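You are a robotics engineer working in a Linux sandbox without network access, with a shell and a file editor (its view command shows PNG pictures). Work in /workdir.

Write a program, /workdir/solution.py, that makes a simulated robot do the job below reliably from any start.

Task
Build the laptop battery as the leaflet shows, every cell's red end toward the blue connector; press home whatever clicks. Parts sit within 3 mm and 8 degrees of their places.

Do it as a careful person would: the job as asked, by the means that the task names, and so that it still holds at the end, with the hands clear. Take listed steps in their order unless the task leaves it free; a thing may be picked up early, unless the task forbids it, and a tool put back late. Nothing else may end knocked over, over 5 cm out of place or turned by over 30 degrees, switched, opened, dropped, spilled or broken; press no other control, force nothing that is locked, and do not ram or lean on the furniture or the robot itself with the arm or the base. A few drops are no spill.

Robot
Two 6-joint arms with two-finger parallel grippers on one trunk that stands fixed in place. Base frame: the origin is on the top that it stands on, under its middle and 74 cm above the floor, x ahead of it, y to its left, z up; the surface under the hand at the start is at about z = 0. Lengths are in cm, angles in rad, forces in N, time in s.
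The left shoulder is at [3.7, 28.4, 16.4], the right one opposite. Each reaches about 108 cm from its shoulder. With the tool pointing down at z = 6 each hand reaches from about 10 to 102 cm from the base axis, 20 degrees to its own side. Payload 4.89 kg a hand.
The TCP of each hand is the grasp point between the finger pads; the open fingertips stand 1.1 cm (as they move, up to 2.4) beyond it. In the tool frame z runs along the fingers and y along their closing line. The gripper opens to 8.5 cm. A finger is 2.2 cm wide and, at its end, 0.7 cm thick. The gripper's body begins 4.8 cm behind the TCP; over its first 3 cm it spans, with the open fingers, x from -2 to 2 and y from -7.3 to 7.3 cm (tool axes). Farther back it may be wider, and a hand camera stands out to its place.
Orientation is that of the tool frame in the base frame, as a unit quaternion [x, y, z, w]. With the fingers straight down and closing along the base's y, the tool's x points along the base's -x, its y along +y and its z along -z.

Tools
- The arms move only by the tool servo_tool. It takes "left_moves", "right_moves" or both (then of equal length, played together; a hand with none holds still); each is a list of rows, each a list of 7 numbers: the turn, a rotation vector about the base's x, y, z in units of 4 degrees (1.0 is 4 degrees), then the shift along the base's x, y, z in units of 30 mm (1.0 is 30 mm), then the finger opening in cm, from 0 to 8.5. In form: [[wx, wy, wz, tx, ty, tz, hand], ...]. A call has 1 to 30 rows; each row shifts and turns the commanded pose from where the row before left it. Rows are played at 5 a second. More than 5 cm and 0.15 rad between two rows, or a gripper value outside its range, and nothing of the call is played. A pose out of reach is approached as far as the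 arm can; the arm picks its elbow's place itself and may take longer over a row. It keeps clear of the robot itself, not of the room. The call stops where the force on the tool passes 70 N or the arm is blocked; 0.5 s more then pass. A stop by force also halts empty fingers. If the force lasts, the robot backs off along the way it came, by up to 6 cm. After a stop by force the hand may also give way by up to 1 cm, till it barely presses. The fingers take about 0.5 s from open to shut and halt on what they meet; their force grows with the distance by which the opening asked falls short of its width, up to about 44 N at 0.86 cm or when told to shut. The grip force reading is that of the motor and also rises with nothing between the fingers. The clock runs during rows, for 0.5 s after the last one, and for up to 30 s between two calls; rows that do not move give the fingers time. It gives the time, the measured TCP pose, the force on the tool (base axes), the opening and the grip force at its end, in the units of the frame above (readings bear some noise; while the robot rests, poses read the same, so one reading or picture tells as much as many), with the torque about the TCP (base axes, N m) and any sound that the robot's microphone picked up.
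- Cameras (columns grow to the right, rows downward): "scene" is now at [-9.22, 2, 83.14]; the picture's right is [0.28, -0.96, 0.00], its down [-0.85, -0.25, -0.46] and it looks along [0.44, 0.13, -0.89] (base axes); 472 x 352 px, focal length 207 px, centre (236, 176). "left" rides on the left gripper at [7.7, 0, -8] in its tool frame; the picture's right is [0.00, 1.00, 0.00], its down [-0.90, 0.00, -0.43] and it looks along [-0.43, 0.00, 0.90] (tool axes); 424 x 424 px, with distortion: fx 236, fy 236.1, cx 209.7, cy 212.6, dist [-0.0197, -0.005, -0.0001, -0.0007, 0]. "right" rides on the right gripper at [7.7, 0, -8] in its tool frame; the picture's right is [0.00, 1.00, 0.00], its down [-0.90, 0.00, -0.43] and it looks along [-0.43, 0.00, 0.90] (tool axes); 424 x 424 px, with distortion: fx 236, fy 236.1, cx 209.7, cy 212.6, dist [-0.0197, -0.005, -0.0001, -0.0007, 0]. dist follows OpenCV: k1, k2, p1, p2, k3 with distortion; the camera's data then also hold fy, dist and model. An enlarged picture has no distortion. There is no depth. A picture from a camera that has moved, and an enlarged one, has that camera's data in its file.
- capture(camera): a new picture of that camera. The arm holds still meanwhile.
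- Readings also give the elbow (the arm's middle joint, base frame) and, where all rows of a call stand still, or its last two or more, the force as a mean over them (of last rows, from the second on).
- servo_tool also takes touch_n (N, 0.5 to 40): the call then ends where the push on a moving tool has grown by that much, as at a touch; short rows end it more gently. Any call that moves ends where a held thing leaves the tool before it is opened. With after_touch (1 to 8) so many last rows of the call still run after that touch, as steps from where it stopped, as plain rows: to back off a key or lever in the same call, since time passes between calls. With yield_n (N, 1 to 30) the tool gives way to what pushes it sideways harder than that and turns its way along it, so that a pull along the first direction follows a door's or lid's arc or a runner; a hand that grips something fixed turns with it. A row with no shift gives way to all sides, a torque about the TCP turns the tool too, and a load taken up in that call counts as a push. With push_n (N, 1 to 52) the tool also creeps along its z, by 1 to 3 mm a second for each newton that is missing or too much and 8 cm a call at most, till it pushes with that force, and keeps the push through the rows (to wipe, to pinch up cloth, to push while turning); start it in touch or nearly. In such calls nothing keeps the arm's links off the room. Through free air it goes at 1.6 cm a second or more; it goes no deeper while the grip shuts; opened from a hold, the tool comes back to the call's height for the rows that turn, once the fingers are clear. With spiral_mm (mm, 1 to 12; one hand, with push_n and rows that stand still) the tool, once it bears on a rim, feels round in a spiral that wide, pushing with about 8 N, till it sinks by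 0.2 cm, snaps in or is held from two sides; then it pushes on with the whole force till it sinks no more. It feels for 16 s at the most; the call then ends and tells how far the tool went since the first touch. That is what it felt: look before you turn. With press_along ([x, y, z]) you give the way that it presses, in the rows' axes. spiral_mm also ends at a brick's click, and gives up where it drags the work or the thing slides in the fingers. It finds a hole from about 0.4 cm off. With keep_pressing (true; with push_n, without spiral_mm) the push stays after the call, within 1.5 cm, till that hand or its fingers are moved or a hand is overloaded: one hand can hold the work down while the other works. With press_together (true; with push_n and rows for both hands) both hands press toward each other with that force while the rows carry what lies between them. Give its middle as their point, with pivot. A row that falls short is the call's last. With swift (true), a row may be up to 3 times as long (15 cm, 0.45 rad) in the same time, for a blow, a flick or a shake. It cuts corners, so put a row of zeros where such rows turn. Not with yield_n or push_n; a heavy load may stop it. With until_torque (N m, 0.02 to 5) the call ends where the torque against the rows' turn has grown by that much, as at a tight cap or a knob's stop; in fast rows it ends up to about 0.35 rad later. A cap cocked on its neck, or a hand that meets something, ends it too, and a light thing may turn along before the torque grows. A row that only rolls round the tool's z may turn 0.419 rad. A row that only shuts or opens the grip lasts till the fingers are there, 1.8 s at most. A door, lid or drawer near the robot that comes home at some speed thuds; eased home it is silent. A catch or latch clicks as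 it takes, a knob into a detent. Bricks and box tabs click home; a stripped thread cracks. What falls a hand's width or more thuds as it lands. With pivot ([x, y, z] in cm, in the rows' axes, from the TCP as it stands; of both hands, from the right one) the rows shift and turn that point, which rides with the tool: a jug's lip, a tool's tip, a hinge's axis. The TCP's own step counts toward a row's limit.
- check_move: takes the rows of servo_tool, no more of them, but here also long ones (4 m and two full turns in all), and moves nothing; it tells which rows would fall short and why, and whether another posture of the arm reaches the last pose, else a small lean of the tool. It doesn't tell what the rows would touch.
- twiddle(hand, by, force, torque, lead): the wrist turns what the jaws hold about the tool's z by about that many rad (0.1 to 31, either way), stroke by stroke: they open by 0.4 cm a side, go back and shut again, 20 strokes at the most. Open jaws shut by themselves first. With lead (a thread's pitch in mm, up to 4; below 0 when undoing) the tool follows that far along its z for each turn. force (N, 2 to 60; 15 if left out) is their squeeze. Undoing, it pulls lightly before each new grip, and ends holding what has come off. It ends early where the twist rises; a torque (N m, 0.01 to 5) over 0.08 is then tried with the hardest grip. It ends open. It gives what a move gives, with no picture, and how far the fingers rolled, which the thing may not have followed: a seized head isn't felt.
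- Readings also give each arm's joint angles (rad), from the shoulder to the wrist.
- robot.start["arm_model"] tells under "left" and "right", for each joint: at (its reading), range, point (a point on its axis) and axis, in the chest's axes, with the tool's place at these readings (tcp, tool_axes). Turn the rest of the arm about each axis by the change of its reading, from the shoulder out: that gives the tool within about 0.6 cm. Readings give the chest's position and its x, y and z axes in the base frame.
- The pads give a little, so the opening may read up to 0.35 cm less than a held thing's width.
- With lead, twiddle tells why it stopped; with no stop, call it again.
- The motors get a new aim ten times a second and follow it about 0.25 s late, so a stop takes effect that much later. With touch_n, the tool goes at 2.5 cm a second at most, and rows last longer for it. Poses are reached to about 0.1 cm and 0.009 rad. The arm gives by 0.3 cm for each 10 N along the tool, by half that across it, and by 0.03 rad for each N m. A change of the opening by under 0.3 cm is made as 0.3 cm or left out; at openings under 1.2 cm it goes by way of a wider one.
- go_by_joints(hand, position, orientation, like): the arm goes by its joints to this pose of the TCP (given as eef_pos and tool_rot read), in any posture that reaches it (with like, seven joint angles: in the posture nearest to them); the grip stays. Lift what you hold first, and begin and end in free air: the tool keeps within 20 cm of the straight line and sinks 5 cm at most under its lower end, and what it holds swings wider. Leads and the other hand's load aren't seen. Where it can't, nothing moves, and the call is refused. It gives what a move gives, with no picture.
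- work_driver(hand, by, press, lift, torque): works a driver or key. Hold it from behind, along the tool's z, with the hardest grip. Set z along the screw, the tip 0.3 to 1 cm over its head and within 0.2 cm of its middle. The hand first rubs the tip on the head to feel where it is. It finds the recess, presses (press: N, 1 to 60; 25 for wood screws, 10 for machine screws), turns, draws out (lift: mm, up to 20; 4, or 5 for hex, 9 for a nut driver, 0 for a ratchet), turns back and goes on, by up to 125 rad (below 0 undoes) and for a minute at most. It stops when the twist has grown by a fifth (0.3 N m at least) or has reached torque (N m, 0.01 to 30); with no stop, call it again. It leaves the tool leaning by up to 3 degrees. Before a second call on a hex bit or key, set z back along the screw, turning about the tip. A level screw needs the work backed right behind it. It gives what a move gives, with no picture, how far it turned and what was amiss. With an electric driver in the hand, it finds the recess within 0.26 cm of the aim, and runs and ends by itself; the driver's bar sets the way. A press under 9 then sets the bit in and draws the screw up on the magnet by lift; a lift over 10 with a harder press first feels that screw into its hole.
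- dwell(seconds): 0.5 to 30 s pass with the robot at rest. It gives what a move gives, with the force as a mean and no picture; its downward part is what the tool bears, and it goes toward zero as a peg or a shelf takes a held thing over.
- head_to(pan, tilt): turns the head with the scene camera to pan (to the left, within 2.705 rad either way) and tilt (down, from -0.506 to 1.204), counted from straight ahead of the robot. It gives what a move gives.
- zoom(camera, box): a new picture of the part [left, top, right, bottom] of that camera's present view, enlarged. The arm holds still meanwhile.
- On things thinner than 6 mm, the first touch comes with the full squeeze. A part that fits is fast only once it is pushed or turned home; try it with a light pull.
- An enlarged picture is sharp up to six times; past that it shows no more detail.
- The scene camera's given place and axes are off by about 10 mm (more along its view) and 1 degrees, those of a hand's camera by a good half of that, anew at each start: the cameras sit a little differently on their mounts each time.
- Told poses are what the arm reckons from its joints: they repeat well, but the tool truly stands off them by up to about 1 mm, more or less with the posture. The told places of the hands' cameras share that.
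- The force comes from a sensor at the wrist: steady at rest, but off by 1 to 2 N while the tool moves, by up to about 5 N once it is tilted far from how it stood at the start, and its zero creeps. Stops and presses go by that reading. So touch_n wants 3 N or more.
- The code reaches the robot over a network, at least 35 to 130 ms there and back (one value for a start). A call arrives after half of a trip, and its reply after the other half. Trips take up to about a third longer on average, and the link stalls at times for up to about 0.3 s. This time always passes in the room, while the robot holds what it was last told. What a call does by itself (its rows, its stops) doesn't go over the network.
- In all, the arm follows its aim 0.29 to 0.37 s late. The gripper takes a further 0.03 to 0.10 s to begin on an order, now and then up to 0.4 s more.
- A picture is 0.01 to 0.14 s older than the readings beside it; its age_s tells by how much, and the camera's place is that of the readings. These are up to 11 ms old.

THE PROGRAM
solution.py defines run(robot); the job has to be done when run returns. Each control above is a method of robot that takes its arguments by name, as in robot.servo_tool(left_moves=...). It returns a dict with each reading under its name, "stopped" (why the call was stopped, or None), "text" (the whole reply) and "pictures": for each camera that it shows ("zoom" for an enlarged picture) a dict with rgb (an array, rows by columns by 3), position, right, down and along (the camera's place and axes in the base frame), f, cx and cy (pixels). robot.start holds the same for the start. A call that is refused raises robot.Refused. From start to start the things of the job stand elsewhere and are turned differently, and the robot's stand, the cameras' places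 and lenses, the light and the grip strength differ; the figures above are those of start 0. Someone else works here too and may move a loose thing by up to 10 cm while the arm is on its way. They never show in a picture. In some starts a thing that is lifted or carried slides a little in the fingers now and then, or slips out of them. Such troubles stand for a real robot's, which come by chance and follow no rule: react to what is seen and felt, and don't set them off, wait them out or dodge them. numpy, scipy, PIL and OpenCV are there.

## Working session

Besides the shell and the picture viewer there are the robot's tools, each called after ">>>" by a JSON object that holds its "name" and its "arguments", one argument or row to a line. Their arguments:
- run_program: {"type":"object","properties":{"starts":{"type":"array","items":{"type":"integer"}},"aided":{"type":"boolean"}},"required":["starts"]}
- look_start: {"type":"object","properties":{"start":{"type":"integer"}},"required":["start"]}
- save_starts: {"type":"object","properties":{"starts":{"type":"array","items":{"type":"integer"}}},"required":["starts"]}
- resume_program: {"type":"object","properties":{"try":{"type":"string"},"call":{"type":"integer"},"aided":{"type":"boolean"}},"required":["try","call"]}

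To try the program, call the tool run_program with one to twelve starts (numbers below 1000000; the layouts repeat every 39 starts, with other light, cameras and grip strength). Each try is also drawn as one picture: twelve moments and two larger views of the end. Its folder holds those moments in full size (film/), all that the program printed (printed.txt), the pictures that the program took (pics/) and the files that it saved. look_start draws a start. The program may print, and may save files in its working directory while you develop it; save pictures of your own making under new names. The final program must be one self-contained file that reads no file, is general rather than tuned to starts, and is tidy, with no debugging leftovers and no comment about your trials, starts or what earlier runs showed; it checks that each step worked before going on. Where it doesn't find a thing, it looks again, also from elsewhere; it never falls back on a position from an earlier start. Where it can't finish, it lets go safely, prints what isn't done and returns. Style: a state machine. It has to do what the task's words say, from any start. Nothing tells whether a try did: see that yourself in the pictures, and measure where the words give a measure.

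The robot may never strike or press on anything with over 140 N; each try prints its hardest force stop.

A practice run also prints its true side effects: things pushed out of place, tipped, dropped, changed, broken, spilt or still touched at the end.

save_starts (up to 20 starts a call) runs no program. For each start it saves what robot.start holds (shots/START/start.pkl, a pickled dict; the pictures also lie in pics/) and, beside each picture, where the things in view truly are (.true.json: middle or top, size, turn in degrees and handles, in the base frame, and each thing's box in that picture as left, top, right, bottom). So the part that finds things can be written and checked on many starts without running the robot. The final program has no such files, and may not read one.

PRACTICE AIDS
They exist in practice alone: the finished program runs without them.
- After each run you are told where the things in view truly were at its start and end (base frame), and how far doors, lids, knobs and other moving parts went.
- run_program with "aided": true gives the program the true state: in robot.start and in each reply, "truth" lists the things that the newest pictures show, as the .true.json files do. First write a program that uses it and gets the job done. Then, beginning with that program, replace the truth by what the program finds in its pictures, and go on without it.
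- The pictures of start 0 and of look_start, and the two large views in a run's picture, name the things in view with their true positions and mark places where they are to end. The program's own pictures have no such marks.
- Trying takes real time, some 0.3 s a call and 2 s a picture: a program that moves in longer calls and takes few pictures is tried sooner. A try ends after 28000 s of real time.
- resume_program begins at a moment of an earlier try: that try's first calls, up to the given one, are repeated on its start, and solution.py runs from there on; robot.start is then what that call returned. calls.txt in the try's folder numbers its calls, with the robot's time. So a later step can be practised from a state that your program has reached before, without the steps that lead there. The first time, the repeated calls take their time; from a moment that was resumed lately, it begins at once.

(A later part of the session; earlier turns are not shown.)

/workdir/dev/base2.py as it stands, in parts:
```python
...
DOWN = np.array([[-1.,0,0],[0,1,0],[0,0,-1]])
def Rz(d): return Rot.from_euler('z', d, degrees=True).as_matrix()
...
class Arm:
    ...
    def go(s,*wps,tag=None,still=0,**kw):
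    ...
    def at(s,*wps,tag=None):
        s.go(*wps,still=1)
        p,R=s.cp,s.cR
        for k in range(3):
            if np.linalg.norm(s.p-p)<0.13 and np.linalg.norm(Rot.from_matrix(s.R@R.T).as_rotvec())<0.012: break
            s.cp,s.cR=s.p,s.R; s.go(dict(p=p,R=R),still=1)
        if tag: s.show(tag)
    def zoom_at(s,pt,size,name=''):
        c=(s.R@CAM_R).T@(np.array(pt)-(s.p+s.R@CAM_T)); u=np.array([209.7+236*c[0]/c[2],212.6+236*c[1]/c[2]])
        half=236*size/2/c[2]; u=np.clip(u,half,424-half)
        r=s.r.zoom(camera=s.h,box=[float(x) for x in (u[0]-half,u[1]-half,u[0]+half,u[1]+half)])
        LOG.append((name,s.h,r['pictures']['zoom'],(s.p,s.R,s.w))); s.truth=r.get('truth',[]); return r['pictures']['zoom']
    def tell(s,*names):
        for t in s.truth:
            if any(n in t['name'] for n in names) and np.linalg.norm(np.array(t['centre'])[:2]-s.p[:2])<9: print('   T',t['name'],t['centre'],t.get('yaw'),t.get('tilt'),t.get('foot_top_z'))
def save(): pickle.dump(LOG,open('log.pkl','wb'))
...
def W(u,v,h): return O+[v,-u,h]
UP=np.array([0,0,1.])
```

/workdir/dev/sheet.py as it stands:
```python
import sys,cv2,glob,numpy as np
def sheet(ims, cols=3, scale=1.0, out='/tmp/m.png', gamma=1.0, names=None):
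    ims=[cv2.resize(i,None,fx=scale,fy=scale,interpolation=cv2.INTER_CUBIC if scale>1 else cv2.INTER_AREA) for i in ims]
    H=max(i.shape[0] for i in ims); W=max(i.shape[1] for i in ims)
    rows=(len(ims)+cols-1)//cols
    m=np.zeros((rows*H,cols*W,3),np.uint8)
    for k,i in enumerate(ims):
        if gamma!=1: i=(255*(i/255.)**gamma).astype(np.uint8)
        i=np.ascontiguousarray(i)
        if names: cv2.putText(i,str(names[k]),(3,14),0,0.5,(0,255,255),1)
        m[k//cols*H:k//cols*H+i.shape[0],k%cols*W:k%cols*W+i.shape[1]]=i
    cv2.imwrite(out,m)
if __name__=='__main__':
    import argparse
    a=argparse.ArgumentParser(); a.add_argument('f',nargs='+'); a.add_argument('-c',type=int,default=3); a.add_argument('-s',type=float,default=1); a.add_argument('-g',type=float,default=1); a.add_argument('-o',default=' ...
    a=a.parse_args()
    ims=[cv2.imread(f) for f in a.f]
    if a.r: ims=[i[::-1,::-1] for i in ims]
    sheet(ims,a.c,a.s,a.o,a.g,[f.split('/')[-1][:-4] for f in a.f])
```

>>> {"name": "run_program", "arguments": {
  "starts": [0],
  "aided": true
}}

```text
start 0: the program ran to its end; ended at 129 s after 54 calls; force stops 1, the hardest at 70 N; side effects: none; picture: runs/010_start0/film.png
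truly, at the start (base frame, cm): green battery cell middle [22.8, 23.7, 1.9], turned 90.0 degrees; green battery cell middle [42.9, 32.9, 1.9], turned 113.0 degrees; green battery cell middle [28.2, 23.7, 1.9], turned -90.0 degrees; green battery cell middle [22.6, 34.4, 2.1], turned -61.0 degrees; green battery cell middle [33.6, 23.7, 1.9], turned -90.0 degrees; protection board middle [21.8, 5.5, 2.0], turned -90.0 degrees; cell clamp middle [31.5, -12.5, 2.0], turned -82.0 degrees; cell clamp middle [31.5, -17.7, 2.0], turned -100.0 degrees; cell clamp middle [31.5, -22.9, 2.0], turned -86.0 degrees; connector block middle [42.4, -8.7, 1.6], turned 77.0 degrees; thermal fuse middle [42.3, -28.1, 1.4], turned -35.0 degrees; upper battery shell middle [39.5, 5.5, 1.8], turned -90.0 degrees; battery leaflet middle [56.2, 3.6, 13.3], turned -91.0 degrees; lower battery shell middle [29.8, 5.5, 2.2], turned -90.0 degrees; grey job board middle [30.3, 5.5, 1.0], turned -90.0 degrees; orange cloth middle [28.8, -53.1, 1.7], its own corners [[26.4, -49.2, 0.1], [21.1, -56.9, 0.3], [31.8, -61.6, 0.1], [39.6, -44.0, 0.1]], 29% lying open
truly, at the end (base frame, cm): contact plate middle [23.4, -14.7, 1.6], turned 91.0 degrees; contact plate middle [29.6, 2.9, 2.1], turned -90.0 degrees; contact plate middle [29.6, -3.9, 2.1], turned -90.0 degrees; green battery cell middle [22.8, 23.7, 1.9], turned 90.0 degrees; green battery cell middle [42.9, 32.9, 1.9], turned 113.0 degrees; green battery cell middle [28.2, 23.7, 1.9], turned -90.0 degrees; green battery cell middle [33.6, 23.7, 1.9], turned -90.0 degrees; protection board middle [21.8, 5.5, 2.0], turned -90.0 degrees; cell clamp middle [31.5, -12.6, 2.0], turned -82.0 degrees; cell clamp middle [31.5, -17.9, 2.0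], turned -100.0 degrees; connector block middle [42.4, -8.8, 1.6], turned 70.0 degrees; upper battery shell middle [39.5, 5.5, 1.8], turned -90.0 degrees; lower battery shell middle [29.8, 5.6, 2.2], turned -90.0 degrees; grey job board middle [30.3, 5.5, 1.0], turned -90.0 degrees; battery leaflet middle [56.2, 3.6, 13.3], turned -91.0 degrees
l [34.98 11.51 24.48] dR [-0.03  0.02  0.18] F [ 1.4 -1.6 -1.4] w 8.52 gf 0.0 []
insert [29.55 16.8   4.7 ] dR [0.11 0.11 0.  ] F [-1.7 -1.7  7.3] w 0.19 gf 37.9 []
   T contact plate [29.5, 16.7, 2.1] -90.0 0 [1.2, 3.0]
insert [28.8   9.95  4.49] dR [0.11 0.11 0.  ] F [-1.  -1.2  3.1] w 0.0 gf 33.7 ['stops so far: 1, the hardest at 70 N', 'stopped in row 6 (righ.., as far along as the tool got']
   T lower battery shell [29.8, 5.6, 2.2] -90.0 0 [1.0, 3.4]
insert [29.55  3.12  4.83] dR [ 0.11  0.11 -0.11] F [-0.9 -0.6  0.3] w 0.19 gf 37.8 ['stops so far: 1, the hardest at 70 N', 'stopped in row 15 (rig.., as far along as the tool got']
   T contact plate [29.6, 3.1, 2.1] -90.0 0 [1.2, 3.0]
   T lower battery shell [29.8, 5.6, 2.2] -90.0 0 [1.0, 3.4]
insert [29.59 -3.82  4.8 ] dR [ 0.11  0.   -0.11] F [-0.8  0.3  0.7] w 0.19 gf 38.0 ['stops so far: 1, the hardest at 70 N', 'stopped in row 15 (rig.., as far along as the tool got']
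   T contact plate [29.6, -3.9, 2.1] -90.0 14 [1.2, 3.0]
```

```bash
cd /workdir; tail -1 runs/010_start0/calls.txt; f=($(ls runs/010_start0/pics/*zoom.png)); python3 dev/sheet.py ${f[@]:0:6} -g 0.6 -r -s 1.1; for i in 0 1 2 3 4 5; do cat ${f[$i]%.png}.json | python3 -c "import json,sys; d=json.load(sys.stdin); print(d['position'],d['along'],d['f'],d['cx'],d['cy'])"; done
```

```text
54 129.3 s zoom
[34.95, 21.98, 20.94] [0.002, -1.0, 0.0006] 1272.3 216.3 212.4
[34.95, 21.98, 20.94] [0.0021, -1.0, 0.0006] 399.0 213.1 74.9
[34.94, 22.0, 20.94] [0.0025, -1.0, 0.0002] 1272.3 214.7 213.0
[34.94, 22.0, 20.94] [0.0025, -1.0, 0.0002] 399.3 212.5 75.2
[34.94, 22.0, 20.94] [0.0025, -1.0, 0.0002] 817.2 213.7 152.2
[34.94, 22.0, 20.94] [0.0025, -1.0, 0.0002] 817.2 213.7 152.2
```

View /tmp/m.png

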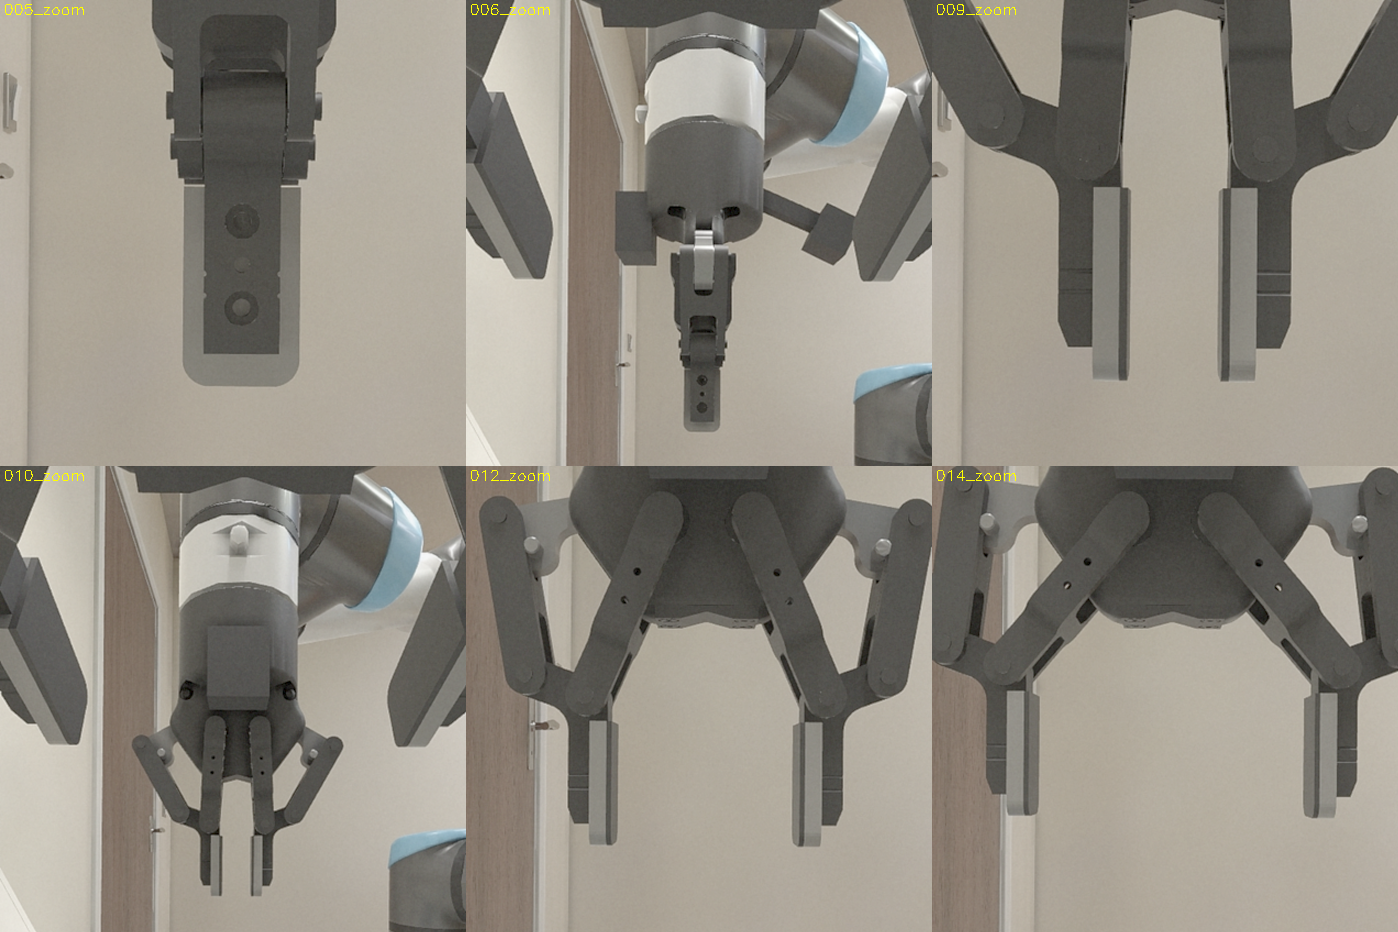

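```bash
cd /workdir; sed -n 12,45p runs/010_start0/calls.txt | cut -c1-200; f=($(ls runs/010_start0/pics/*zoom.png)); python3 dev/sheet.py ${f[@]:6:4} -g 0.6 -r -s 0.8 -c 4
```

```text
12 16.8 s zoom
13 20.8 s servo_tool
14 24.4 s servo_tool
15 25.7 s servo_tool
16 27.5 s servo_tool
17 29.1 s servo_tool
18 32.6 s servo_tool
19 36.5 s servo_tool
20 39.0 s servo_tool
21 40.7 s servo_tool
22 40.8 s zoom
23 43.6 s servo_tool
24 44.8 s servo_tool
25 46.6 s servo_tool
26 47.4 s servo_tool
27 49.2 s servo_tool
28 55.9 s servo_tool
29 62.7 s servo_tool
30 69.5 s servo_tool
31 76.2 s servo_tool
32 83.0 s servo_tool
33 89.8 s servo_tool
34 91.6 s servo_tool
35 93.7 s servo_tool
36 95.4 s servo_tool
37 95.5 s zoom
38 98.0 s servo_tool
39 99.2 s servo_tool
40 101.0 s servo_tool
41 102.6 s servo_tool
42 105.7 s servo_tool
43 109.5 s servo_tool
44 110.9 s servo_tool
45 112.7 s servo_tool
```

View /tmp/m.png

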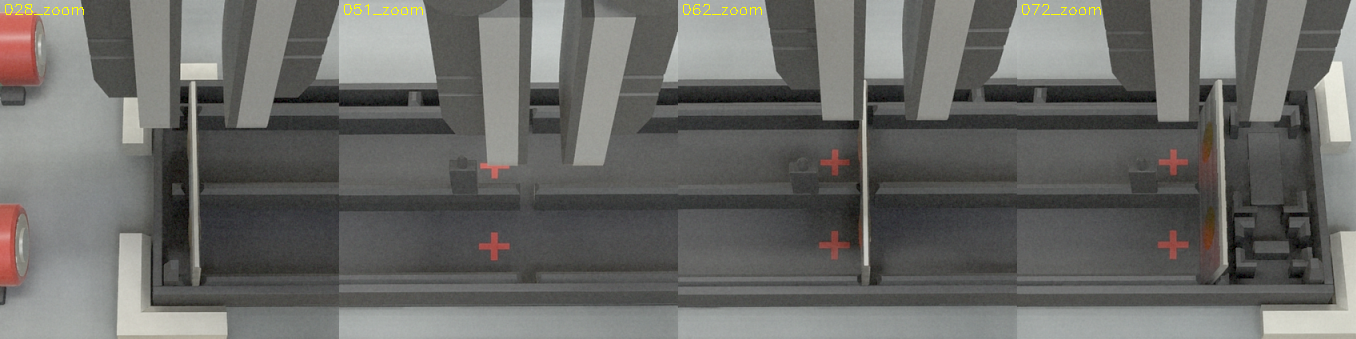

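```bash
cd /workdir/dev && cat > e8.py <<'EOF'
def run(robot):
    a=Arm(robot,'right',(-0.025,0.095,-0.045)); a.g=1.6
    print(robot.start['text'])
    a.zoom_at(a.p-1.5*UP,8,'pre'); a.tell('plate')
    r=a.go(dict(g=0),still=2,tag='grip'); print(r['text'])
    a.zoom_at(a.p-1.5*UP,8,'pre'); a.tell('plate')
    r=a.go(dict(p=a.p+3*UP),still=2,tag='up')
    a.zoom_at(a.p-1.5*UP,8,'pre'); a.tell('plate')
EOF
cat base2.py e8.py > ../solution.py
```

```text
(no output)
```

>>> {"name": "resume_program", "arguments": {
  "try": "runs/010_start0",
  "call": 25,
  "aided": true
}}

```text
start 0: the program ran to its end; ended at 50 s after 5 calls; force stops 0; side effects: none; picture: runs/011_start0/film.png
truly, at the start (base frame, cm): green battery cell middle [22.8, 23.7, 1.9], turned 90.0 degrees; green battery cell middle [42.9, 32.9, 1.9], turned 113.0 degrees; green battery cell middle [28.2, 23.7, 1.9], turned -90.0 degrees; green battery cell middle [22.6, 34.4, 2.1], turned -61.0 degrees; green battery cell middle [33.6, 23.7, 1.9], turned -90.0 degrees; protection board middle [21.8, 5.5, 2.0], turned -90.0 degrees; cell clamp middle [31.5, -12.5, 2.0], turned -82.0 degrees; cell clamp middle [31.5, -17.7, 2.0], turned -100.0 degrees; cell clamp middle [31.5, -22.9, 2.0], turned -86.0 degrees; connector block middle [42.4, -8.7, 1.6], turned 77.0 degrees; thermal fuse middle [42.3, -28.1, 1.4], turned -35.0 degrees; upper battery shell middle [39.5, 5.5, 1.8], turned -90.0 degrees; battery leaflet middle [56.2, 3.6, 13.3], turned -91.0 degrees; lower battery shell middle [29.8, 5.5, 2.2], turned -90.0 degrees; grey job board middle [30.3, 5.5, 1.0], turned -90.0 degrees; orange cloth middle [28.8, -53.1, 1.7], its own corners [[26.4, -49.2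, 0.1], [21.1, -56.9, 0.3], [31.8, -61.6, 0.1], [39.6, -44.0, 0.1]], 29% lying open
truly, at the end (base frame, cm): contact plate middle [23.4, -15.8, 1.9], turned -89.0 degrees; contact plate middle [23.3, -19.6, 1.9], turned -90.0 degrees; contact plate middle [23.3, -23.4, 1.9], turned -90.0 degrees; green battery cell middle [22.8, 23.7, 1.9], turned 90.0 degrees; green battery cell middle [42.9, 32.9, 1.9], turned 114.0 degrees; green battery cell middle [28.2, 23.7, 1.9], turned -90.0 degrees; green battery cell middle [33.6, 23.7, 1.9], turned -90.0 degrees; protection board middle [21.8, 5.5, 2.0], turned -90.0 degrees; cell clamp middle [31.5, -12.5, 2.0], turned -82.0 degrees; cell clamp middle [31.5, -22.9, 2.0], turned -86.0 degrees; connector block middle [42.4, -8.7, 1.6], turned 75.0 degrees; upper battery shell middle [39.5, 5.5, 1.8], turned -90.0 degrees; lower battery shell middle [29.8, 5.5, 2.2], turned -90.0 degrees; grey job board middle [30.3, 5.5, 1.0], turned -90.0 degrees; battery leaflet middle [56.2, 3.6, 13.3], turned -91.0 degrees; orange cloth middle [28.8, -53.1, 1.7], its own corners [[26.4, -49.2, 0.1], [21.1, -56.9, 0.3], [31.8, -61.6, 0.1], [39.6, -44.0, 0.1]], 29% lying open
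t: 46.6
left_eef_pos: [35.02, 50.05, 30.01]
left_tool_rot: [-0.002, 1.0, -0.002, 0.0]
left_wrist_force: [0.2, -0.7, 0.3]
left_mean force: [0.15, -0.62, 0.29]
left_torque: [0.1, 0.01, 0.0]
left_gripper_width: 8.52
left_grip_force: 0.1
left_joint angles: [-0.735, -0.55, 0.0, 2.08, 1.529, 1.567, -0.731]
left_elbow: [-10.0, 26.61, 52.61]
right_eef_pos: [23.24, -15.96, 4.61]
right_tool_rot: [0.0, 1.0, 0.001, 0.0]
right_wrist_force: [-1.0, -0.2, 0.8]
right_mean force: [-0.69, -0.04, 0.23]
right_torque: [0.04, -0.14, 0.02]
right_gripper_width: 1.61
right_grip_force: 0.1
right_joint angles: [0.541, -0.183, 0.0, 2.601, 2.417, 1.569, 0.541]
right_elbow: [-1.0, -45.4, 58.19]
right joints allow a turn about the tool's z of: [2.443, -3.491]
chest position: [0.0, -0.01, 16.41]
chest axes: [[1.0, 0.0, 0.0], [0.0, 1.0, 0.0], [0.0, 0.0, 1.0]]
head pan, tilt: [0.288, 1.091]
   T contact plate [23.3, -15.8, 1.9] -90.0 0 [1.0, 2.8]
   T contact plate [23.3, -19.6, 1.9] -90.0 0 [1.0, 2.8]
grip [ 23.25 -15.76   4.63] dR [0.23 0.11 0.  ] F [-2.   2.8  2.3] w 0.17 gf 37.5 []
t: 48.2
left_eef_pos: [35.02, 50.05, 30.01]
left_tool_rot: [-0.002, 1.0, -0.002, 0.001]
left_wrist_force: [0.4, -0.7, 0.4]
left_mean force: [0.19, -0.58, 0.28]
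left_torque: [0.09, 0.05, 0.0]
left_gripper_width: 8.52
left_grip_force: 0.1
left_joint angles: [-0.735, -0.55, 0.0, 2.08, 1.529, 1.567, -0.731]
left_elbow: [-10.0, 26.61, 52.61]
right_eef_pos: [23.27, -15.86, 4.68]
right_tool_rot: [0.0, 1.0, 0.003, -0.001]
right_wrist_force: [-2.0, 2.8, 2.3]
right_mean force: [-1.63, 2.58, 1.85]
right_torque: [0.11, -0.11, 0.01]
right_gripper_width: 0.17
right_grip_force: 37.5
right_joint angles: [0.541, -0.185, 0.0, 2.601, 2.417, 1.566, 0.541]
right_elbow: [-1.0, -45.4, 58.19]
right joints allow a turn about the tool's z of: [2.443, -3.491]
chest position: [0.0, -0.01, 16.41]
chest axes: [[1.0, 0.0, 0.0], [0.0, 1.0, 0.0], [0.0, 0.0, 1.0]]
head pan, tilt: [0.288, 1.091]
   T contact plate [23.3, -15.9, 1.9] -90.0 3 [1.0, 2.8]
   T contact plate [23.3, -19.6, 1.9] -90.0 0 [1.0, 2.8]
up [ 23.28 -15.76   7.62] dR [-0.34 -0.11 -0.  ] F [-0.7  0.8  0. ] w 0.0 gf 35.1 ['stopped in row 3 (right hand): the held thing left the tool; the commanded pose is now the measured one']
   T contact plate [23.4, -15.8, 1.9] -89.0 0 [1.0, 2.8]
   T contact plate [23.3, -19.6, 1.9] -90.0 0 [1.0, 2.8]
```

```bash
cd /workdir/dev && cat > e9.py <<'EOF'
def run(robot):
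    l=Arm(robot,'left',(-0.02,-0.01,0.03)); a=Arm(robot,'right',(-0.025,0.095,-0.045))
    l.at(dict(p=[35,50,30],R=DOWN))
    a.at(dict(p=[30,-12,12],R=DOWN))
    tests=[(0,0,1.95,0),(0,0,2.1,0),(0,0,2.3,0),(0,0.08,1.95,0),(0,-0.08,2.1,0),(0,0,2.1,0.05),(0,0,2.3,0.05),(1.1,0,1.95,0),(1.1,0,2.2,0),(-1.9,0,1.3,0)]
    for y in (-12,-15.8,-19.6,-23.4):
        a.at(dict(p=[23.3,y,8],g=1.3))
        for dx,dy,tip,g in tests:
            a.at(dict(p=[23.3+dx,y+dy,5.6],g=1.3))
            a.at(dict(p=[23.3+dx,y+dy,tip+2.4])); p0=a.p.copy()
            r=a.go(dict(g=g),still=2); s1=r['stopped']; F=a.F; w=a.w; gf=r['right_grip_force']
            r=a.go(dict(p=a.cp+0.5*UP,n=2),still=2); s2=r['stopped']
            a.zoom_at(a.p-1.5*UP,6)
            t=[t for t in a.truth if 'plate' in t['name'] and abs(t['centre'][1]-y)<1.8]
            print((dx,dy,tip,g),p0-[23.3,y,2.4],'w',w,a.w,'gf',gf,'F',F,s1,s2,[(q['centre'],q['yaw'],q['tilt']) for q in t],flush=True)
            if not t or t[0]['tilt']>12: break
            a.go(dict(p=a.cp-0.45*UP,n=2)); a.go(dict(g=1.3),still=2)
        a.at(dict(p=[23.3,y,8],g=1.3))
EOF
cat base2.py e9.py > ../solution.py
```

```text
(no output)
```

>>> {"name": "run_program", "arguments": {
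  "starts": [0],
  "aided": true
}}

```text
start 0: the program ran to its end; ended at 352 s after 293 calls; force stops 0; side effects: none; picture: runs/012_start0/film.png
truly, at the start (base frame, cm): green battery cell middle [22.8, 23.7, 1.9], turned 90.0 degrees; green battery cell middle [42.9, 32.9, 1.9], turned 113.0 degrees; green battery cell middle [28.2, 23.7, 1.9], turned -90.0 degrees; green battery cell middle [22.6, 34.4, 2.1], turned -61.0 degrees; green battery cell middle [33.6, 23.7, 1.9], turned -90.0 degrees; protection board middle [21.8, 5.5, 2.0], turned -90.0 degrees; cell clamp middle [31.5, -12.5, 2.0], turned -82.0 degrees; cell clamp middle [31.5, -17.7, 2.0], turned -100.0 degrees; cell clamp middle [31.5, -22.9, 2.0], turned -86.0 degrees; connector block middle [42.4, -8.7, 1.6], turned 77.0 degrees; thermal fuse middle [42.3, -28.1, 1.4], turned -35.0 degrees; upper battery shell middle [39.5, 5.5, 1.8], turned -90.0 degrees; battery leaflet middle [56.2, 3.6, 13.3], turned -91.0 degrees; lower battery shell middle [29.8, 5.5, 2.2], turned -90.0 degrees; grey job board middle [30.3, 5.5, 1.0], turned -90.0 degrees; orange cloth middle [28.8, -53.1, 1.7], its own corners [[26.4, -49.2, 0.1], [21.1, -56.9, 0.3], [31.8, -61.6, 0.1], [39.6, -44.0, 0.1]], 29% lying open
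truly, at the end (base frame, cm): contact plate middle [23.4, -12.1, 1.9], turned -90.0 degrees; contact plate middle [23.5, -15.9, 1.9], turned -90.0 degrees; contact plate middle [23.5, -19.7, 1.9], turned -91.0 degrees; contact plate middle [23.5, -23.5, 1.9], turned -90.0 degrees; green battery cell middle [22.8, 23.6, 1.9], turned 90.0 degrees; green battery cell middle [42.9, 32.8, 1.9], turned 114.0 degrees; green battery cell middle [28.2, 23.6, 1.9], turned -90.0 degrees; green battery cell middle [33.6, 23.6, 1.9], turned -90.0 degrees; protection board middle [21.8, 5.4, 2.0], turned -90.0 degrees; cell clamp middle [31.5, -12.6, 2.0], turned -82.0 degrees; cell clamp middle [31.5, -17.8, 2.0], turned -100.0 degrees; cell clamp middle [31.5, -23.0, 2.0], turned -86.0 degrees; connector block middle [42.4, -8.8, 1.6], turned 77.0 degrees; upper battery shell middle [39.5, 5.4, 1.8], turned -90.0 degrees; lower battery shell middle [29.8, 5.4, 2.2], turned -90.0 degrees; grey job board middle [30.3, 5.4, 1.0], turned -90.0 degrees
, 0)]
(-1.9, 0, 1.3, 0) [-1.91 -0.02  1.22] w 0.24 0.24 gf 37.5 F [-1.1  2.6  1. ] None None [([23.5, -15.9, 2.4], -90.0, 0)]
(0, 0, 1.95, 0) [0.07 0.   1.85] w 0.24 0.24 gf 38.3 F [-2.3  0.4  3.5] None None [([23.3, -19.7, 2.3], -90.0, 1)]
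(0, 0, 2.1, 0) [-0.   -0.    2.02] w 0.19 0.19 gf 37.4 F [-1.  -0.2 -0.2] None None [([23.3, -19.7, 2.4], -90.0, 0)]
(0, 0, 2.3, 0) [0.03 0.02 2.27] w 0.17 0.17 gf 37.4 F [-0.7  0.4  3.4] None None [([23.3, -19.7, 2.3], -90.0, 1)]
(0, 0.08, 1.95, 0) [0.04 0.09 1.92] w 0.24 0.24 gf 38.2 F [-2.3 -1.2  4.8] None None [([23.3, -19.7, 2.3], -90.0, 1)]
(0, -0.08, 2.1, 0) [-0.05 -0.11  2.21] w 0.17 0.17 gf 37.6 F [-0.8  3.7  0.5] None None [([23.3, -19.7, 2.3], -90.0, 2)]
(0, 0, 2.1, 0.05) [-0.05 -0.05  2.19] w 0.17 0.17 gf 37.7 F [-1.1  0.5  0.6] None None [([23.4, -19.7, 2.3], -90.0, 1)]
(0, 0, 2.3, 0.05) [-0.04 -0.05  2.34] w 0.17 0.17 gf 36.7 F [-1.8  0.   0.3] None None [([23.5, -19.7, 2.4], -90.0, 1)]
(1.1, 0, 1.95, 0) [ 1.07 -0.02  1.98] w 0.24 0.24 gf 37.5 F [-1.5  0.5  0.8] None None [([23.5, -19.7, 2.4], -90.0, 0)]
(1.1, 0, 2.2, 0) [ 1.1  -0.02  2.23] w 0.17 0.17 gf 37.0 F [-1.7  0.6  0.2] None None [([23.5, -19.7, 2.4], -90.0, 0)]
(-1.9, 0, 1.3, 0) [-1.95 -0.05  1.31] w 0.24 0.24 gf 38.5 F [-1.6  0.8  0.4] None None [([23.5, -19.7, 2.4], -90.0, 0)]
(0, 0, 1.95, 0) [0.02 0.   1.94] w 0.24 0.24 gf 38.0 F [-1.7  0.6  0.7] None None [([23.3, -23.5, 2.4], -90.0, 1)]
(0, 0, 2.1, 0) [-0.02  0.    2.06] w 0.19 0.19 gf 37.7 F [-2.2  0.1  0.1] None None [([23.3, -23.5, 2.4], -90.0, 1)]
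(0, 0, 2.3, 0) [-0.02 -0.01  2.29] w 0.17 0.17 gf 37.0 F [-1.6  0.2  0.4] None None [([23.4, -23.5, 2.4], -90.0, 1)]
(0, 0.08, 1.95, 0) [-0.    0.09  1.89] w 0.24 0.24 gf 38.4 F [-1.8 -2.8  2. ] None None [([23.4, -23.5, 2.4], -90.0, 2)]
(0, -0.08, 2.1, 0) [-0.04 -0.1   2.06] w 0.19 0.19 gf 37.9 F [-0.8  3.   0.7] None None [([23.4, -23.5, 2.2], -90.0, 2)]
(0, 0, 2.1, 0.05) [ 0.07 -0.03  2.04] w 0.19 0.19 gf 38.1 F [-0.3  0.5  0.4] None None [([23.5, -23.5, 2.4], -90.0, 1)]
(0, 0, 2.3, 0.05) [-0.02 -0.02  2.23] w 0.17 0.17 gf 36.9 F [-1.5  0.8 -0.2] None None [([23.5, -23.5, 2.4], -90.0, 1)]
(1.1, 0, 1.95, 0) [ 1.09 -0.06  1.85] w 0.24 0.24 gf 37.8 F [-2.2  0.8  3.2] None None [([23.5, -23.5, 2.3], -90.0, 0)]
(1.1, 0, 2.2, 0) [ 1.07 -0.01  2.13] w 0.17 0.17 gf 37.2 F [-1.3 -0.4 -0.2] None None [([23.5, -23.5, 2.4], -90.0, 0)]
(-1.9, 0, 1.3, 0) [-1.89 -0.02  1.31] w 0.24 0.24 gf 38.6 F [-1.8  0.6 -0.5] None None [([23.5, -23.5, 2.4], -90.0, 1)]
```

```bash
cd /workdir; head -21 runs/012_start0/printed.txt
```

```text
(0, 0, 1.95, 0) [-0.02 -0.    1.98] w 0.24 0.19 gf 38.1 F [-0.5  2.6  0.6] None None [([23.3, -12.0, 2.3], -90.0, 2)]
(0, 0, 2.1, 0) [-0.02 -0.04  2.15] w 0.17 0.17 gf 37.3 F [-0.9  2.4  0.6] None None [([23.3, -12.1, 2.3], -90.0, 1)]
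(0, 0, 2.3, 0) [-0.02 -0.    2.3 ] w 0.17 0.17 gf 37.3 F [-0.6  2.2  0.4] None None [([23.3, -12.1, 2.4], -90.0, 2)]
(0, 0.08, 1.95, 0) [-0.02  0.04  2.01] w 0.24 0.24 gf 37.8 F [-0.4  1.3  0.4] None None [([23.3, -12.1, 2.4], -90.0, 1)]
(0, -0.08, 2.1, 0) [ 0.02 -0.04  2.11] w 0.19 0.19 gf 38.2 F [-0.4  2.9  0.9] None None [([23.3, -12.1, 2.3], -90.0, 3)]
(0, 0, 2.1, 0.05) [-0.04 -0.04  2.1 ] w 0.19 0.19 gf 37.8 F [-0.3  1.8  0.9] None None [([23.4, -12.1, 2.3], -90.0, 1)]
(0, 0, 2.3, 0.05) [0.   0.04 2.29] w 0.17 0.17 gf 36.9 F [-0.8  0.4  0.3] None None [([23.4, -12.1, 2.4], -90.0, 0)]
(1.1, 0, 1.95, 0) [ 1.1  -0.04  1.94] w 0.24 0.24 gf 37.8 F [-1.1  3.4  0.6] None None [([23.4, -12.1, 2.4], -90.0, 1)]
(1.1, 0, 2.2, 0) [1.07 0.01 2.11] w 0.17 0.17 gf 37.3 F [-0.4  0.4  0. ] None None [([23.4, -12.1, 2.4], -90.0, 1)]
(-1.9, 0, 1.3, 0) [-1.88  0.03  1.22] w 0.24 0.24 gf 37.9 F [-0.5  0.5 -0.1] None None [([23.4, -12.1, 2.4], -90.0, 0)]
(0, 0, 1.95, 0) [-0.02 -0.    1.9 ] w 0.24 0.24 gf 38.4 F [-1.5  0.   2.2] None None [([23.3, -15.9, 2.3], -90.0, 2)]
(0, 0, 2.1, 0) [ 0.02 -0.04  2.13] w 0.17 0.17 gf 37.2 F [-0.7  1.5  0. ] None None [([23.3, -15.9, 2.4], -90.0, 1)]
(0, 0, 2.3, 0) [ 0.02 -0.02  2.3 ] w 0.17 0.17 gf 36.3 F [-0.9  0.9  0.4] None None [([23.3, -15.9, 2.4], -90.0, 1)]
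(0, 0.08, 1.95, 0) [0.02 0.02 1.96] w 0.24 0.17 gf 38.0 F [-0.9 -0.4  0.7] None None [([23.4, -15.9, 1.9], -90.0, 1)]
(0, -0.08, 2.1, 0) [ 0.02 -0.13  2.06] w 0.19 0.19 gf 37.8 F [-1.6  3.6  0.6] None None [([23.4, -15.9, 2.4], -90.0, 3)]
(0, 0, 2.1, 0.05) [-0.   -0.04  2.07] w 0.19 0.19 gf 37.5 F [0.6 1.8 0.5] None None [([23.5, -15.9, 2.4], -90.0, 1)]
(0, 0, 2.3, 0.05) [-0.    0.02  2.3 ] w 0.17 0.17 gf 36.9 F [-1.3  0.5 -0.2] None None [([23.5, -15.9, 2.4], -90.0, 0)]
(1.1, 0, 1.95, 0) [ 1.12 -0.04  1.9 ] w 0.24 0.24 gf 37.9 F [-0.3  2.7  0.7] None None [([23.5, -15.9, 2.4], -90.0, 1)]
(1.1, 0, 2.2, 0) [ 1.11 -0.    2.17] w 0.17 0.17 gf 37.4 F [-1.4  0.9  0. ] None None [([23.5, -15.9, 2.4], -90.0, 0)]
(-1.9, 0, 1.3, 0) [-1.91 -0.02  1.22] w 0.24 0.24 gf 37.5 F [-1.1  2.6  1. ] None None [([23.5, -15.9, 2.4], -90.0, 0)]
(0, 0, 1.95, 0) [0.07 0.   1.85] w 0.24 0.24 gf 38.3 F [-2.3  0.4  3.5] None None [([23.3, -19.7, 2.3], -90.0, 1)]
```

```bash
cd /workdir/dev && cat > e10.py <<'EOF'
def run(robot):
    l=Arm(robot,'left',(-0.02,-0.01,0.03)); a=Arm(robot,'right',(-0.025,0.095,-0.045))
    l.at(dict(p=[35,55,30],R=DOWN))
    a.at(dict(p=[30,-12,12],R=DOWN))
    for i,(y,u) in enumerate(zip((-12,-15.8,-19.6,-23.4),(-11.30,-4.44,2.42,9.285))):
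        a.at(dict(p=[23.3,y,8],g=1.3)); a.go(dict(p=[23.3,y,2.05+2.4],step=1.5),still=1)
        a.go(dict(g=0),still=1)
        a.at(dict(p=[23.3,y,5.5],step=0.4),dict(p=[23.3,y,7.5],step=1.5),dict(p=W(u,-0.23,6.5)),dict(p=W(u,-0.23,1.5+1.1+2.4),step=1))
        a.go(dict(p=W(u,-0.23,0+1.1+2.4),step=0.25),touch_n=4,tag='insert')
        a.go(dict(g=1.2),still=1)
        a.go(dict(p=a.p+3*UP,step=1))
    a.zoom_at(W(0,0,1),28,'after'); print([(t['centre'],t['tilt']) for t in a.truth if 'plate' in t['name'] or 'lower' in t['name']])
    R=Rz(90)@DOWN
    def press(p,R,f,tag):
        a.at(dict(p=p+(2.4+0.8)*UP,R=R,g=0))
        a.go(dict(p=p+(2.4-0.5)*UP,step=0.25),touch_n=4,tag=tag+' touch')
        a.go(dict(p=a.p-1.5*UP,step=0.1),touch_n=f,tag=tag+' press')
        a.go(dict(p=p+6*UP,step=1.5))
    for x,y,yaw,u,v in ((33.6,23.7,0,-7.87,0.87),(28.2,23.7,0,-1.01,0.87),(22.8,23.7,180,-7.87,-1.33)):
        a.at(dict(p=[x,y,9],R=Rz(yaw and -180)@R,g=3)); a.go(dict(p=[x,y,1.9-0.3+2.4],step=1.5),still=1)
        a.go(dict(g=0),still=1,tag='grip')
        a.at(dict(p=[x,y,8],step=1.5),dict(p=W(u,v,7),R=R),dict(p=W(u,v,2.0+0.2+0.6+2.4),step=1))
        a.zoom_at(a.p-2.5*UP,10,'hover'); a.tell('cell','plate')
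        a.go(dict(p=W(u,v,1.1-0.3+2.4),step=0.2),touch_n=4,tag='insert')
        a.zoom_at(a.p-2.5*UP,10,'in'); a.tell('cell')
        a.go(dict(g=2.2),still=1,tag='open')
        a.go(dict(p=a.p+3*UP,step=1))
        a.zoom_at(W(u,v,1),10,'after'); a.tell('cell')
        press(W(u,v,2.0),R,30,'cell')
        a.zoom_at(W(u,v,1),10,'after'); a.tell('cell','lower')
    # board
    a.at(dict(p=[21.8,5.5,8],R=R,g=1.3)); a.go(dict(p=[21.8,5.5,2.1+2.4],step=1.5),still=1)
    a.go(dict(g=0),still=1,tag='grip')
    a.at(dict(p=[21.8,5.5,7.5],step=1),dict(p=W(-1.01,2.33,6.5)),dict(p=W(-1.01,2.33,1.5+1.1+2.4),step=1))
    a.zoom_at(a.p-2.5*UP,12,'hover'); a.tell('protection')
    a.go(dict(p=W(-1.01,2.33,1.1+2.4),step=0.2),touch_n=4,tag='insert')
    a.go(dict(g=1.2),still=1,tag='open'); a.go(dict(p=a.p+3*UP,step=1))
    a.zoom_at(W(-1,2,1),14,'after'); a.tell('protection')
    press(W(-1.01,2.6,2.1),R,30,'board')
    a.zoom_at(W(-1,2,1),14,'after'); a.tell('protection')
    # clamp
    a.at(dict(p=[31.5,-12.5,8],R=Rz(8)@DOWN,g=2.8)); a.go(dict(p=[31.5,-12.5,1.85+2.4],step=1.5),still=1)
    a.go(dict(g=0),still=1,tag='grip')
    a.at(dict(p=[31.5,-12.5,7.5],step=1),dict(p=W(-5.83,-0.23,6.5),R=DOWN),dict(p=W(-5.83,-0.23,2.7+2.4),step=1))
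    a.zoom_at(a.p-2.2*UP,5,'hover'); a.tell('clamp')
    a.go(dict(p=W(-5.83,-0.23,1.7+2.4),step=0.1),touch_n=4,tag='insert')
    a.zoom_at(a.p-2.2*UP,5,'hover'); a.tell('clamp')
    a.go(dict(g=2.3),still=1,tag='open'); a.go(dict(p=a.p+3*UP,step=1))
    a.zoom_at(W(-5.83,-0.23,2),6,'after'); a.tell('clamp')
    press(W(-5.83,-0.23,2.5),DOWN,40,'clamp')
    a.zoom_at(W(-5.83,-0.23,2),6,'after'); a.tell('clamp')
    save()
EOF
cat base2.py e10.py > ../solution.py
```

```text
(no output)
```

>>> {"name": "run_program", "arguments": {
  "starts": [0],
  "aided": true
}}

```text
start 0: the program ran to its end; ended at 188 s after 112 calls; force stops 0; side effects: none; picture: runs/013_start0/film.png
truly, at the start (base frame, cm): green battery cell middle [22.8, 23.7, 1.9], turned 90.0 degrees; green battery cell middle [42.9, 32.9, 1.9], turned 113.0 degrees; green battery cell middle [28.2, 23.7, 1.9], turned -90.0 degrees; green battery cell middle [22.6, 34.4, 2.1], turned -61.0 degrees; green battery cell middle [33.6, 23.7, 1.9], turned -90.0 degrees; protection board middle [21.8, 5.5, 2.0], turned -90.0 degrees; cell clamp middle [31.5, -12.5, 2.0], turned -82.0 degrees; cell clamp middle [31.5, -17.7, 2.0], turned -100.0 degrees; cell clamp middle [31.5, -22.9, 2.0], turned -86.0 degrees; connector block middle [42.4, -8.7, 1.6], turned 77.0 degrees; thermal fuse middle [42.3, -28.1, 1.4], turned -35.0 degrees; upper battery shell middle [39.5, 5.5, 1.8], turned -90.0 degrees; battery leaflet middle [56.2, 3.6, 13.3], turned -91.0 degrees; lower battery shell middle [29.8, 5.5, 2.2], turned -90.0 degrees; grey job board middle [30.3, 5.5, 1.0], turned -90.0 degrees; orange cloth middle [28.8, -53.1, 1.7], its own corners [[26.4, -49.2, 0.1],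 [21.1, -56.9, 0.3], [31.8, -61.6, 0.1], [39.6, -44.0, 0.1]], 29% lying open
truly, at the end (base frame, cm): contact plate middle [29.4, 16.8, 2.1], turned -90.0 degrees; contact plate middle [29.4, 9.9, 2.1], turned -89.0 degrees; contact plate middle [29.4, 3.0, 2.1], turned -90.0 degrees; contact plate middle [29.5, -3.8, 2.1], turned -90.0 degrees; green battery cell middle [22.8, 23.7, 1.9], turned 90.0 degrees; green battery cell middle [42.9, 32.9, 1.9], turned 114.0 degrees; green battery cell middle [30.6, 6.5, 2.1], turned -90.0 degrees; green battery cell middle [30.6, 13.4, 2.1], turned -90.0 degrees; protection board middle [32.2, 6.5, 2.2], turned -90.0 degrees; cell clamp middle [29.1, 10.7, 2.8], turned -61.0 degrees; cell clamp middle [31.5, -17.7, 2.0], turned -100.0 degrees; cell clamp middle [31.5, -22.9, 2.0], turned -86.0 degrees; connector block middle [42.4, -8.7, 1.6], turned 55.0 degrees; upper battery shell middle [39.5, 5.5, 1.8], turned -90.0 degrees; lower battery shell middle [29.8, 5.6, 2.2], turned -90.0 degrees; grey job board middle [30.3, 5.5, 1.0], turned -90.0 degrees
3.0]
   T contact plate [29.6, 9.9, 2.1] -90.0 0 [1.2, 3.0]
   T green battery cell [30.6, 6.5, 2.1] -90.0 0 [1.2, 3.0]
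   T green battery cell [30.7, 13.3, 2.1] -90.0 0 [1.2, 3.0]
insert [28.46 13.32  4.21] dR [-0.32  0.   -0.16] F [-0.5  0.  -0.1] w 0.0 gf 35.3 []
   T green battery cell [30.6, 6.5, 2.1] -90.0 0 [1.2, 3.0]
   T green battery cell [30.7, 13.3, 2.1] -90.0 0 [1.2, 3.0]
open [28.43 13.34  4.34] dR [-0.16  0.   -0.16] F [-1.7  0.1  3.7] w 2.23 gf 0.0 []
   T green battery cell [30.7, 6.5, 2.1] -90.0 0 [1.2, 3.0]
   T green battery cell [30.7, 13.4, 2.1] -90.0 0 [1.2, 3.0]
cell touch [28.45 13.34  4.91] dR [-0.32  0.   -0.16] F [-0.8  0.9  0.8] w 0.0 gf 35.2 []
cell press [28.44 13.34  3.75] dR [-0.16  0.   -0.16] F [-3.1 -3.8 12. ] w 0.0 gf 33.6 []
   T green battery cell [30.7, 6.5, 2.1] -90.0 0 [1.2, 3.0]
   T green battery cell [30.7, 13.4, 2.1] -90.0 0 [1.2, 3.0]
   T lower battery shell [29.9, 5.6, 2.2] -90.0 0 [1.0, 3.4]
grip [21.8   5.51  4.44] dR [-0.32  0.   -0.16] F [-1.9  0.6  0.7] w 0.31 gf 39.1 []
   T protection board [32.2, 6.4, 3.6] -90.0 0 [2.7, 4.6]
insert [32.16  6.46  4.86] dR [ 0.16  0.16 -0.16] F [-0.7  0.2  0.7] w 0.31 gf 38.9 ['stopped in row 8 (righ.., as far along as the tool got']
open [32.2   6.46  4.88] dR [ 0.08  0.08 -0.16] F [0.9 0.2 0.1] w 1.2 gf 0.1 []
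   T protection board [32.2, 6.4, 2.2] -90.0 10 [1.2, 3.1]
board touch [32.33  6.52  5.5 ] dR [ 0.08  0.24 -0.16] F [-0.4 -0.2  1. ] w 0.0 gf 34.9 ['stopped in row 6 (righ.., as far along as the tool got']
board press [32.34  6.52  5.49] dR [ 0.08  0.24 -0.16] F [-0.4 -0.4  2.2] w 0.0 gf 35.7 ['stopped in row 14 (rig.., as far along as the tool got']
   T protection board [32.2, 6.4, 2.2] -90.0 10 [1.2, 3.1]
grip [ 31.44 -12.52   4.25] dR [-0.14  0.33  0.02] F [-1.3 -0.1  0.5] w 1.61 gf 43.7 []
   T cell clamp [29.6, 11.2, 3.9] -90.0 3 [3.6, 4.1]
insert [29.55 11.31  5.83] dR [-0.23  0.11  0.23] F [-1.5  0.7  0.8] w 1.61 gf 44.0 ['stopped in row 6 (righ.., as far along as the tool got']
   T cell clamp [29.7, 11.2, 3.6] -90.0 3 [3.3, 3.8]
open [29.55 11.29  5.83] dR [-0.23  0.11  0.23] F [-1.4  0.5  0.2] w 2.28 gf 0.0 []
   T cell clamp [29.7, 11.1, 3.5] -90.0 15 [2.9, 4.1]
clamp touch [29.55 11.29  6.12] dR [-0.23  0.11  0.23] F [-1.1  0.6  1. ] w 0.0 gf 33.8 ['stopped in row 5 (righ.., as far along as the tool got']
clamp press [29.58 11.31  6.07] dR [-0.23  0.11  0.23] F [-6.7 -7.9 34.6] w 0.0 gf 34.3 []
   T cell clamp [29.1, 10.7, 2.8] -61.0 55 [1.2, 4.4]
```

```bash
cd /workdir; head -42 runs/013_start0/printed.txt | cut -c1-260; f=($(ls runs/013_start0/pics/*zoom.png)); python3 dev/sheet.py ${f[@]:1:2} ${f[@]:9:2} ${f[@]:12:8} -g 0.7 -r -s 0.8 -c 4
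```

```text
insert [29.55 16.8   4.74] dR [0. 0. 0.] F [-1.2  0.1  1.7] w 0.19 gf 37.8 ['stopped in row 6 (righ.., as far along as the tool got']
insert [29.6  10.    4.88] dR [ 0.   -0.11  0.  ] F [-0.2  0.   0.8] w 0.19 gf 37.3 ['stopped in row 6 (righ.., as far along as the tool got']
insert [29.6   3.12  4.84] dR [ 0.   -0.11  0.  ] F [-0.9  0.2  0.9] w 0.19 gf 37.9 ['stopped in row 6 (righ.., as far along as the tool got']
insert [29.53 -3.8   4.83] dR [ 0.11 -0.11  0.  ] F [-1.2 -0.1  1.1] w 0.19 gf 37.3 ['stopped in row 6 (righ.., as far along as the tool got']
[([29.6, 9.9, 2.1], 0), ([29.5, 3.0, 2.1], 0), ([29.5, -3.8, 2.1], 1), ([29.8, 5.5, 2.2], 0)]
grip [33.59 23.7   4.  ] dR [-0.16  0.   -0.16] F [-1.5 -0.5  0.6] w 1.8 gf 44.0 []
   T contact plate [29.6, 16.8, 2.1] -90.0 0 [1.2, 3.0]
   T contact plate [29.6, 9.9, 2.1] -90.0 0 [1.2, 3.0]
   T green battery cell [30.6, 13.3, 4.2] -90.0 0 [3.3, 5.1]
insert [30.68 13.38  4.51] dR [-0.16  0.   -0.16] F [-0.6  0.5  0.7] w 1.8 gf 43.7 ['stopped in row 10 (rig.., as far along as the tool got']
   T green battery cell [30.7, 13.4, 2.4] -90.0 0 [1.5, 3.3]
open [30.68 13.38  4.5 ] dR [-0.16  0.   -0.16] F [-0.1  0.5  0.2] w 2.16 gf 0.1 []
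   T green battery cell [30.7, 13.4, 2.1] -90.0 0 [1.2, 3.0]
cell touch [30.7  13.42  5.36] dR [-0.16  0.   -0.16] F [-0.7 -0.1  1.5] w 0.0 gf 33.9 ['stopped in row 6 (righ.., as far along as the tool got']
cell press [30.71 13.43  5.34] dR [-0.16  0.   -0.16] F [-0.8  0.   1.7] w 0.0 gf 33.5 ['stopped in row 15 (rig.., as far along as the tool got']
   T green battery cell [30.7, 13.4, 2.1] -90.0 0 [1.2, 3.0]
   T lower battery shell [29.8, 5.6, 2.2] -90.0 0 [1.0, 3.4]
grip [28.18 23.65  4.04] dR [-0.24  0.08 -0.16] F [-0.6 -0.7  1.9] w 1.8 gf 44.7 []
   T contact plate [29.6, 9.9, 2.1] -90.0 0 [1.2, 3.0]
   T contact plate [29.5, 3.0, 2.1] -90.0 0 [1.2, 3.0]
   T green battery cell [30.6, 6.5, 4.1] -90.0 0 [3.2, 5.0]
   T green battery cell [30.7, 13.4, 2.1] -90.0 0 [1.2, 3.0]
insert [30.59  6.44  4.5 ] dR [-0.16  0.   -0.16] F [0.  0.  0.3] w 1.8 gf 43.3 ['stopped in row 10 (rig.., as far along as the tool got']
   T green battery cell [30.6, 6.5, 2.4] -90.0 0 [1.5, 3.3]
   T green battery cell [30.7, 13.3, 2.1] -90.0 0 [1.2, 3.0]
open [30.59  6.44  4.49] dR [-0.16  0.   -0.32] F [-0.1  0.1  0.4] w 2.16 gf 0.1 []
   T green battery cell [30.6, 6.5, 2.1] -90.0 0 [1.2, 3.0]
   T green battery cell [30.7, 13.3, 2.1] -90.0 0 [1.2, 3.0]
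cell touch [30.74  6.5   5.37] dR [-0.16  0.   -0.16] F [0.1 0.1 1. ] w 0.0 gf 35.4 ['stopped in row 6 (righ.., as far along as the tool got']
cell press [30.74  6.5   5.37] dR [-0.16  0.   -0.16] F [-0.2 -0.1  1. ] w 0.0 gf 35.9 ['stopped in row 14 (rig.., as far along as the tool got']
   T green battery cell [30.6, 6.5, 2.1] -90.0 0 [1.2, 3.0]
   T green battery cell [30.7, 13.4, 2.1] -90.0 0 [1.2, 3.0]
   T lower battery shell [29.8, 5.5, 2.2] -90.0 0 [1.0, 3.4]
grip [25.66 17.57  4.01] dR [ 0.    0.17 64.23] F [-1.4 -0.1  0.7] w 0.0 gf 35.6 []
   T contact plate [29.6, 16.7, 2.1] -90.0 0 [1.2, 3.0]
   T contact plate [29.6, 9.9, 2.1] -90.0 0 [1.2, 3.0]
   T green battery cell [30.6, 6.5, 2.1] -90.0 0 [1.2, 3.0]
   T green battery cell [30.7, 13.3, 2.1] -90.0 0 [1.2, 3.0]
insert [28.46 13.32  4.21] dR [-0.32  0.   -0.16] F [-0.5  0.  -0.1] w 0.0 gf 35.3 []
   T green battery cell [30.6, 6.5, 2.1] -90.0 0 [1.2, 3.0]
   T green battery cell [30.7, 13.3, 2.1] -90.0 0 [1.2, 3.0]
open [28.43 13.34  4.34] dR [-0.16  0.   -0.16] F [-1.7  0.1  3.7] w 2.23 gf 0.0 []
```

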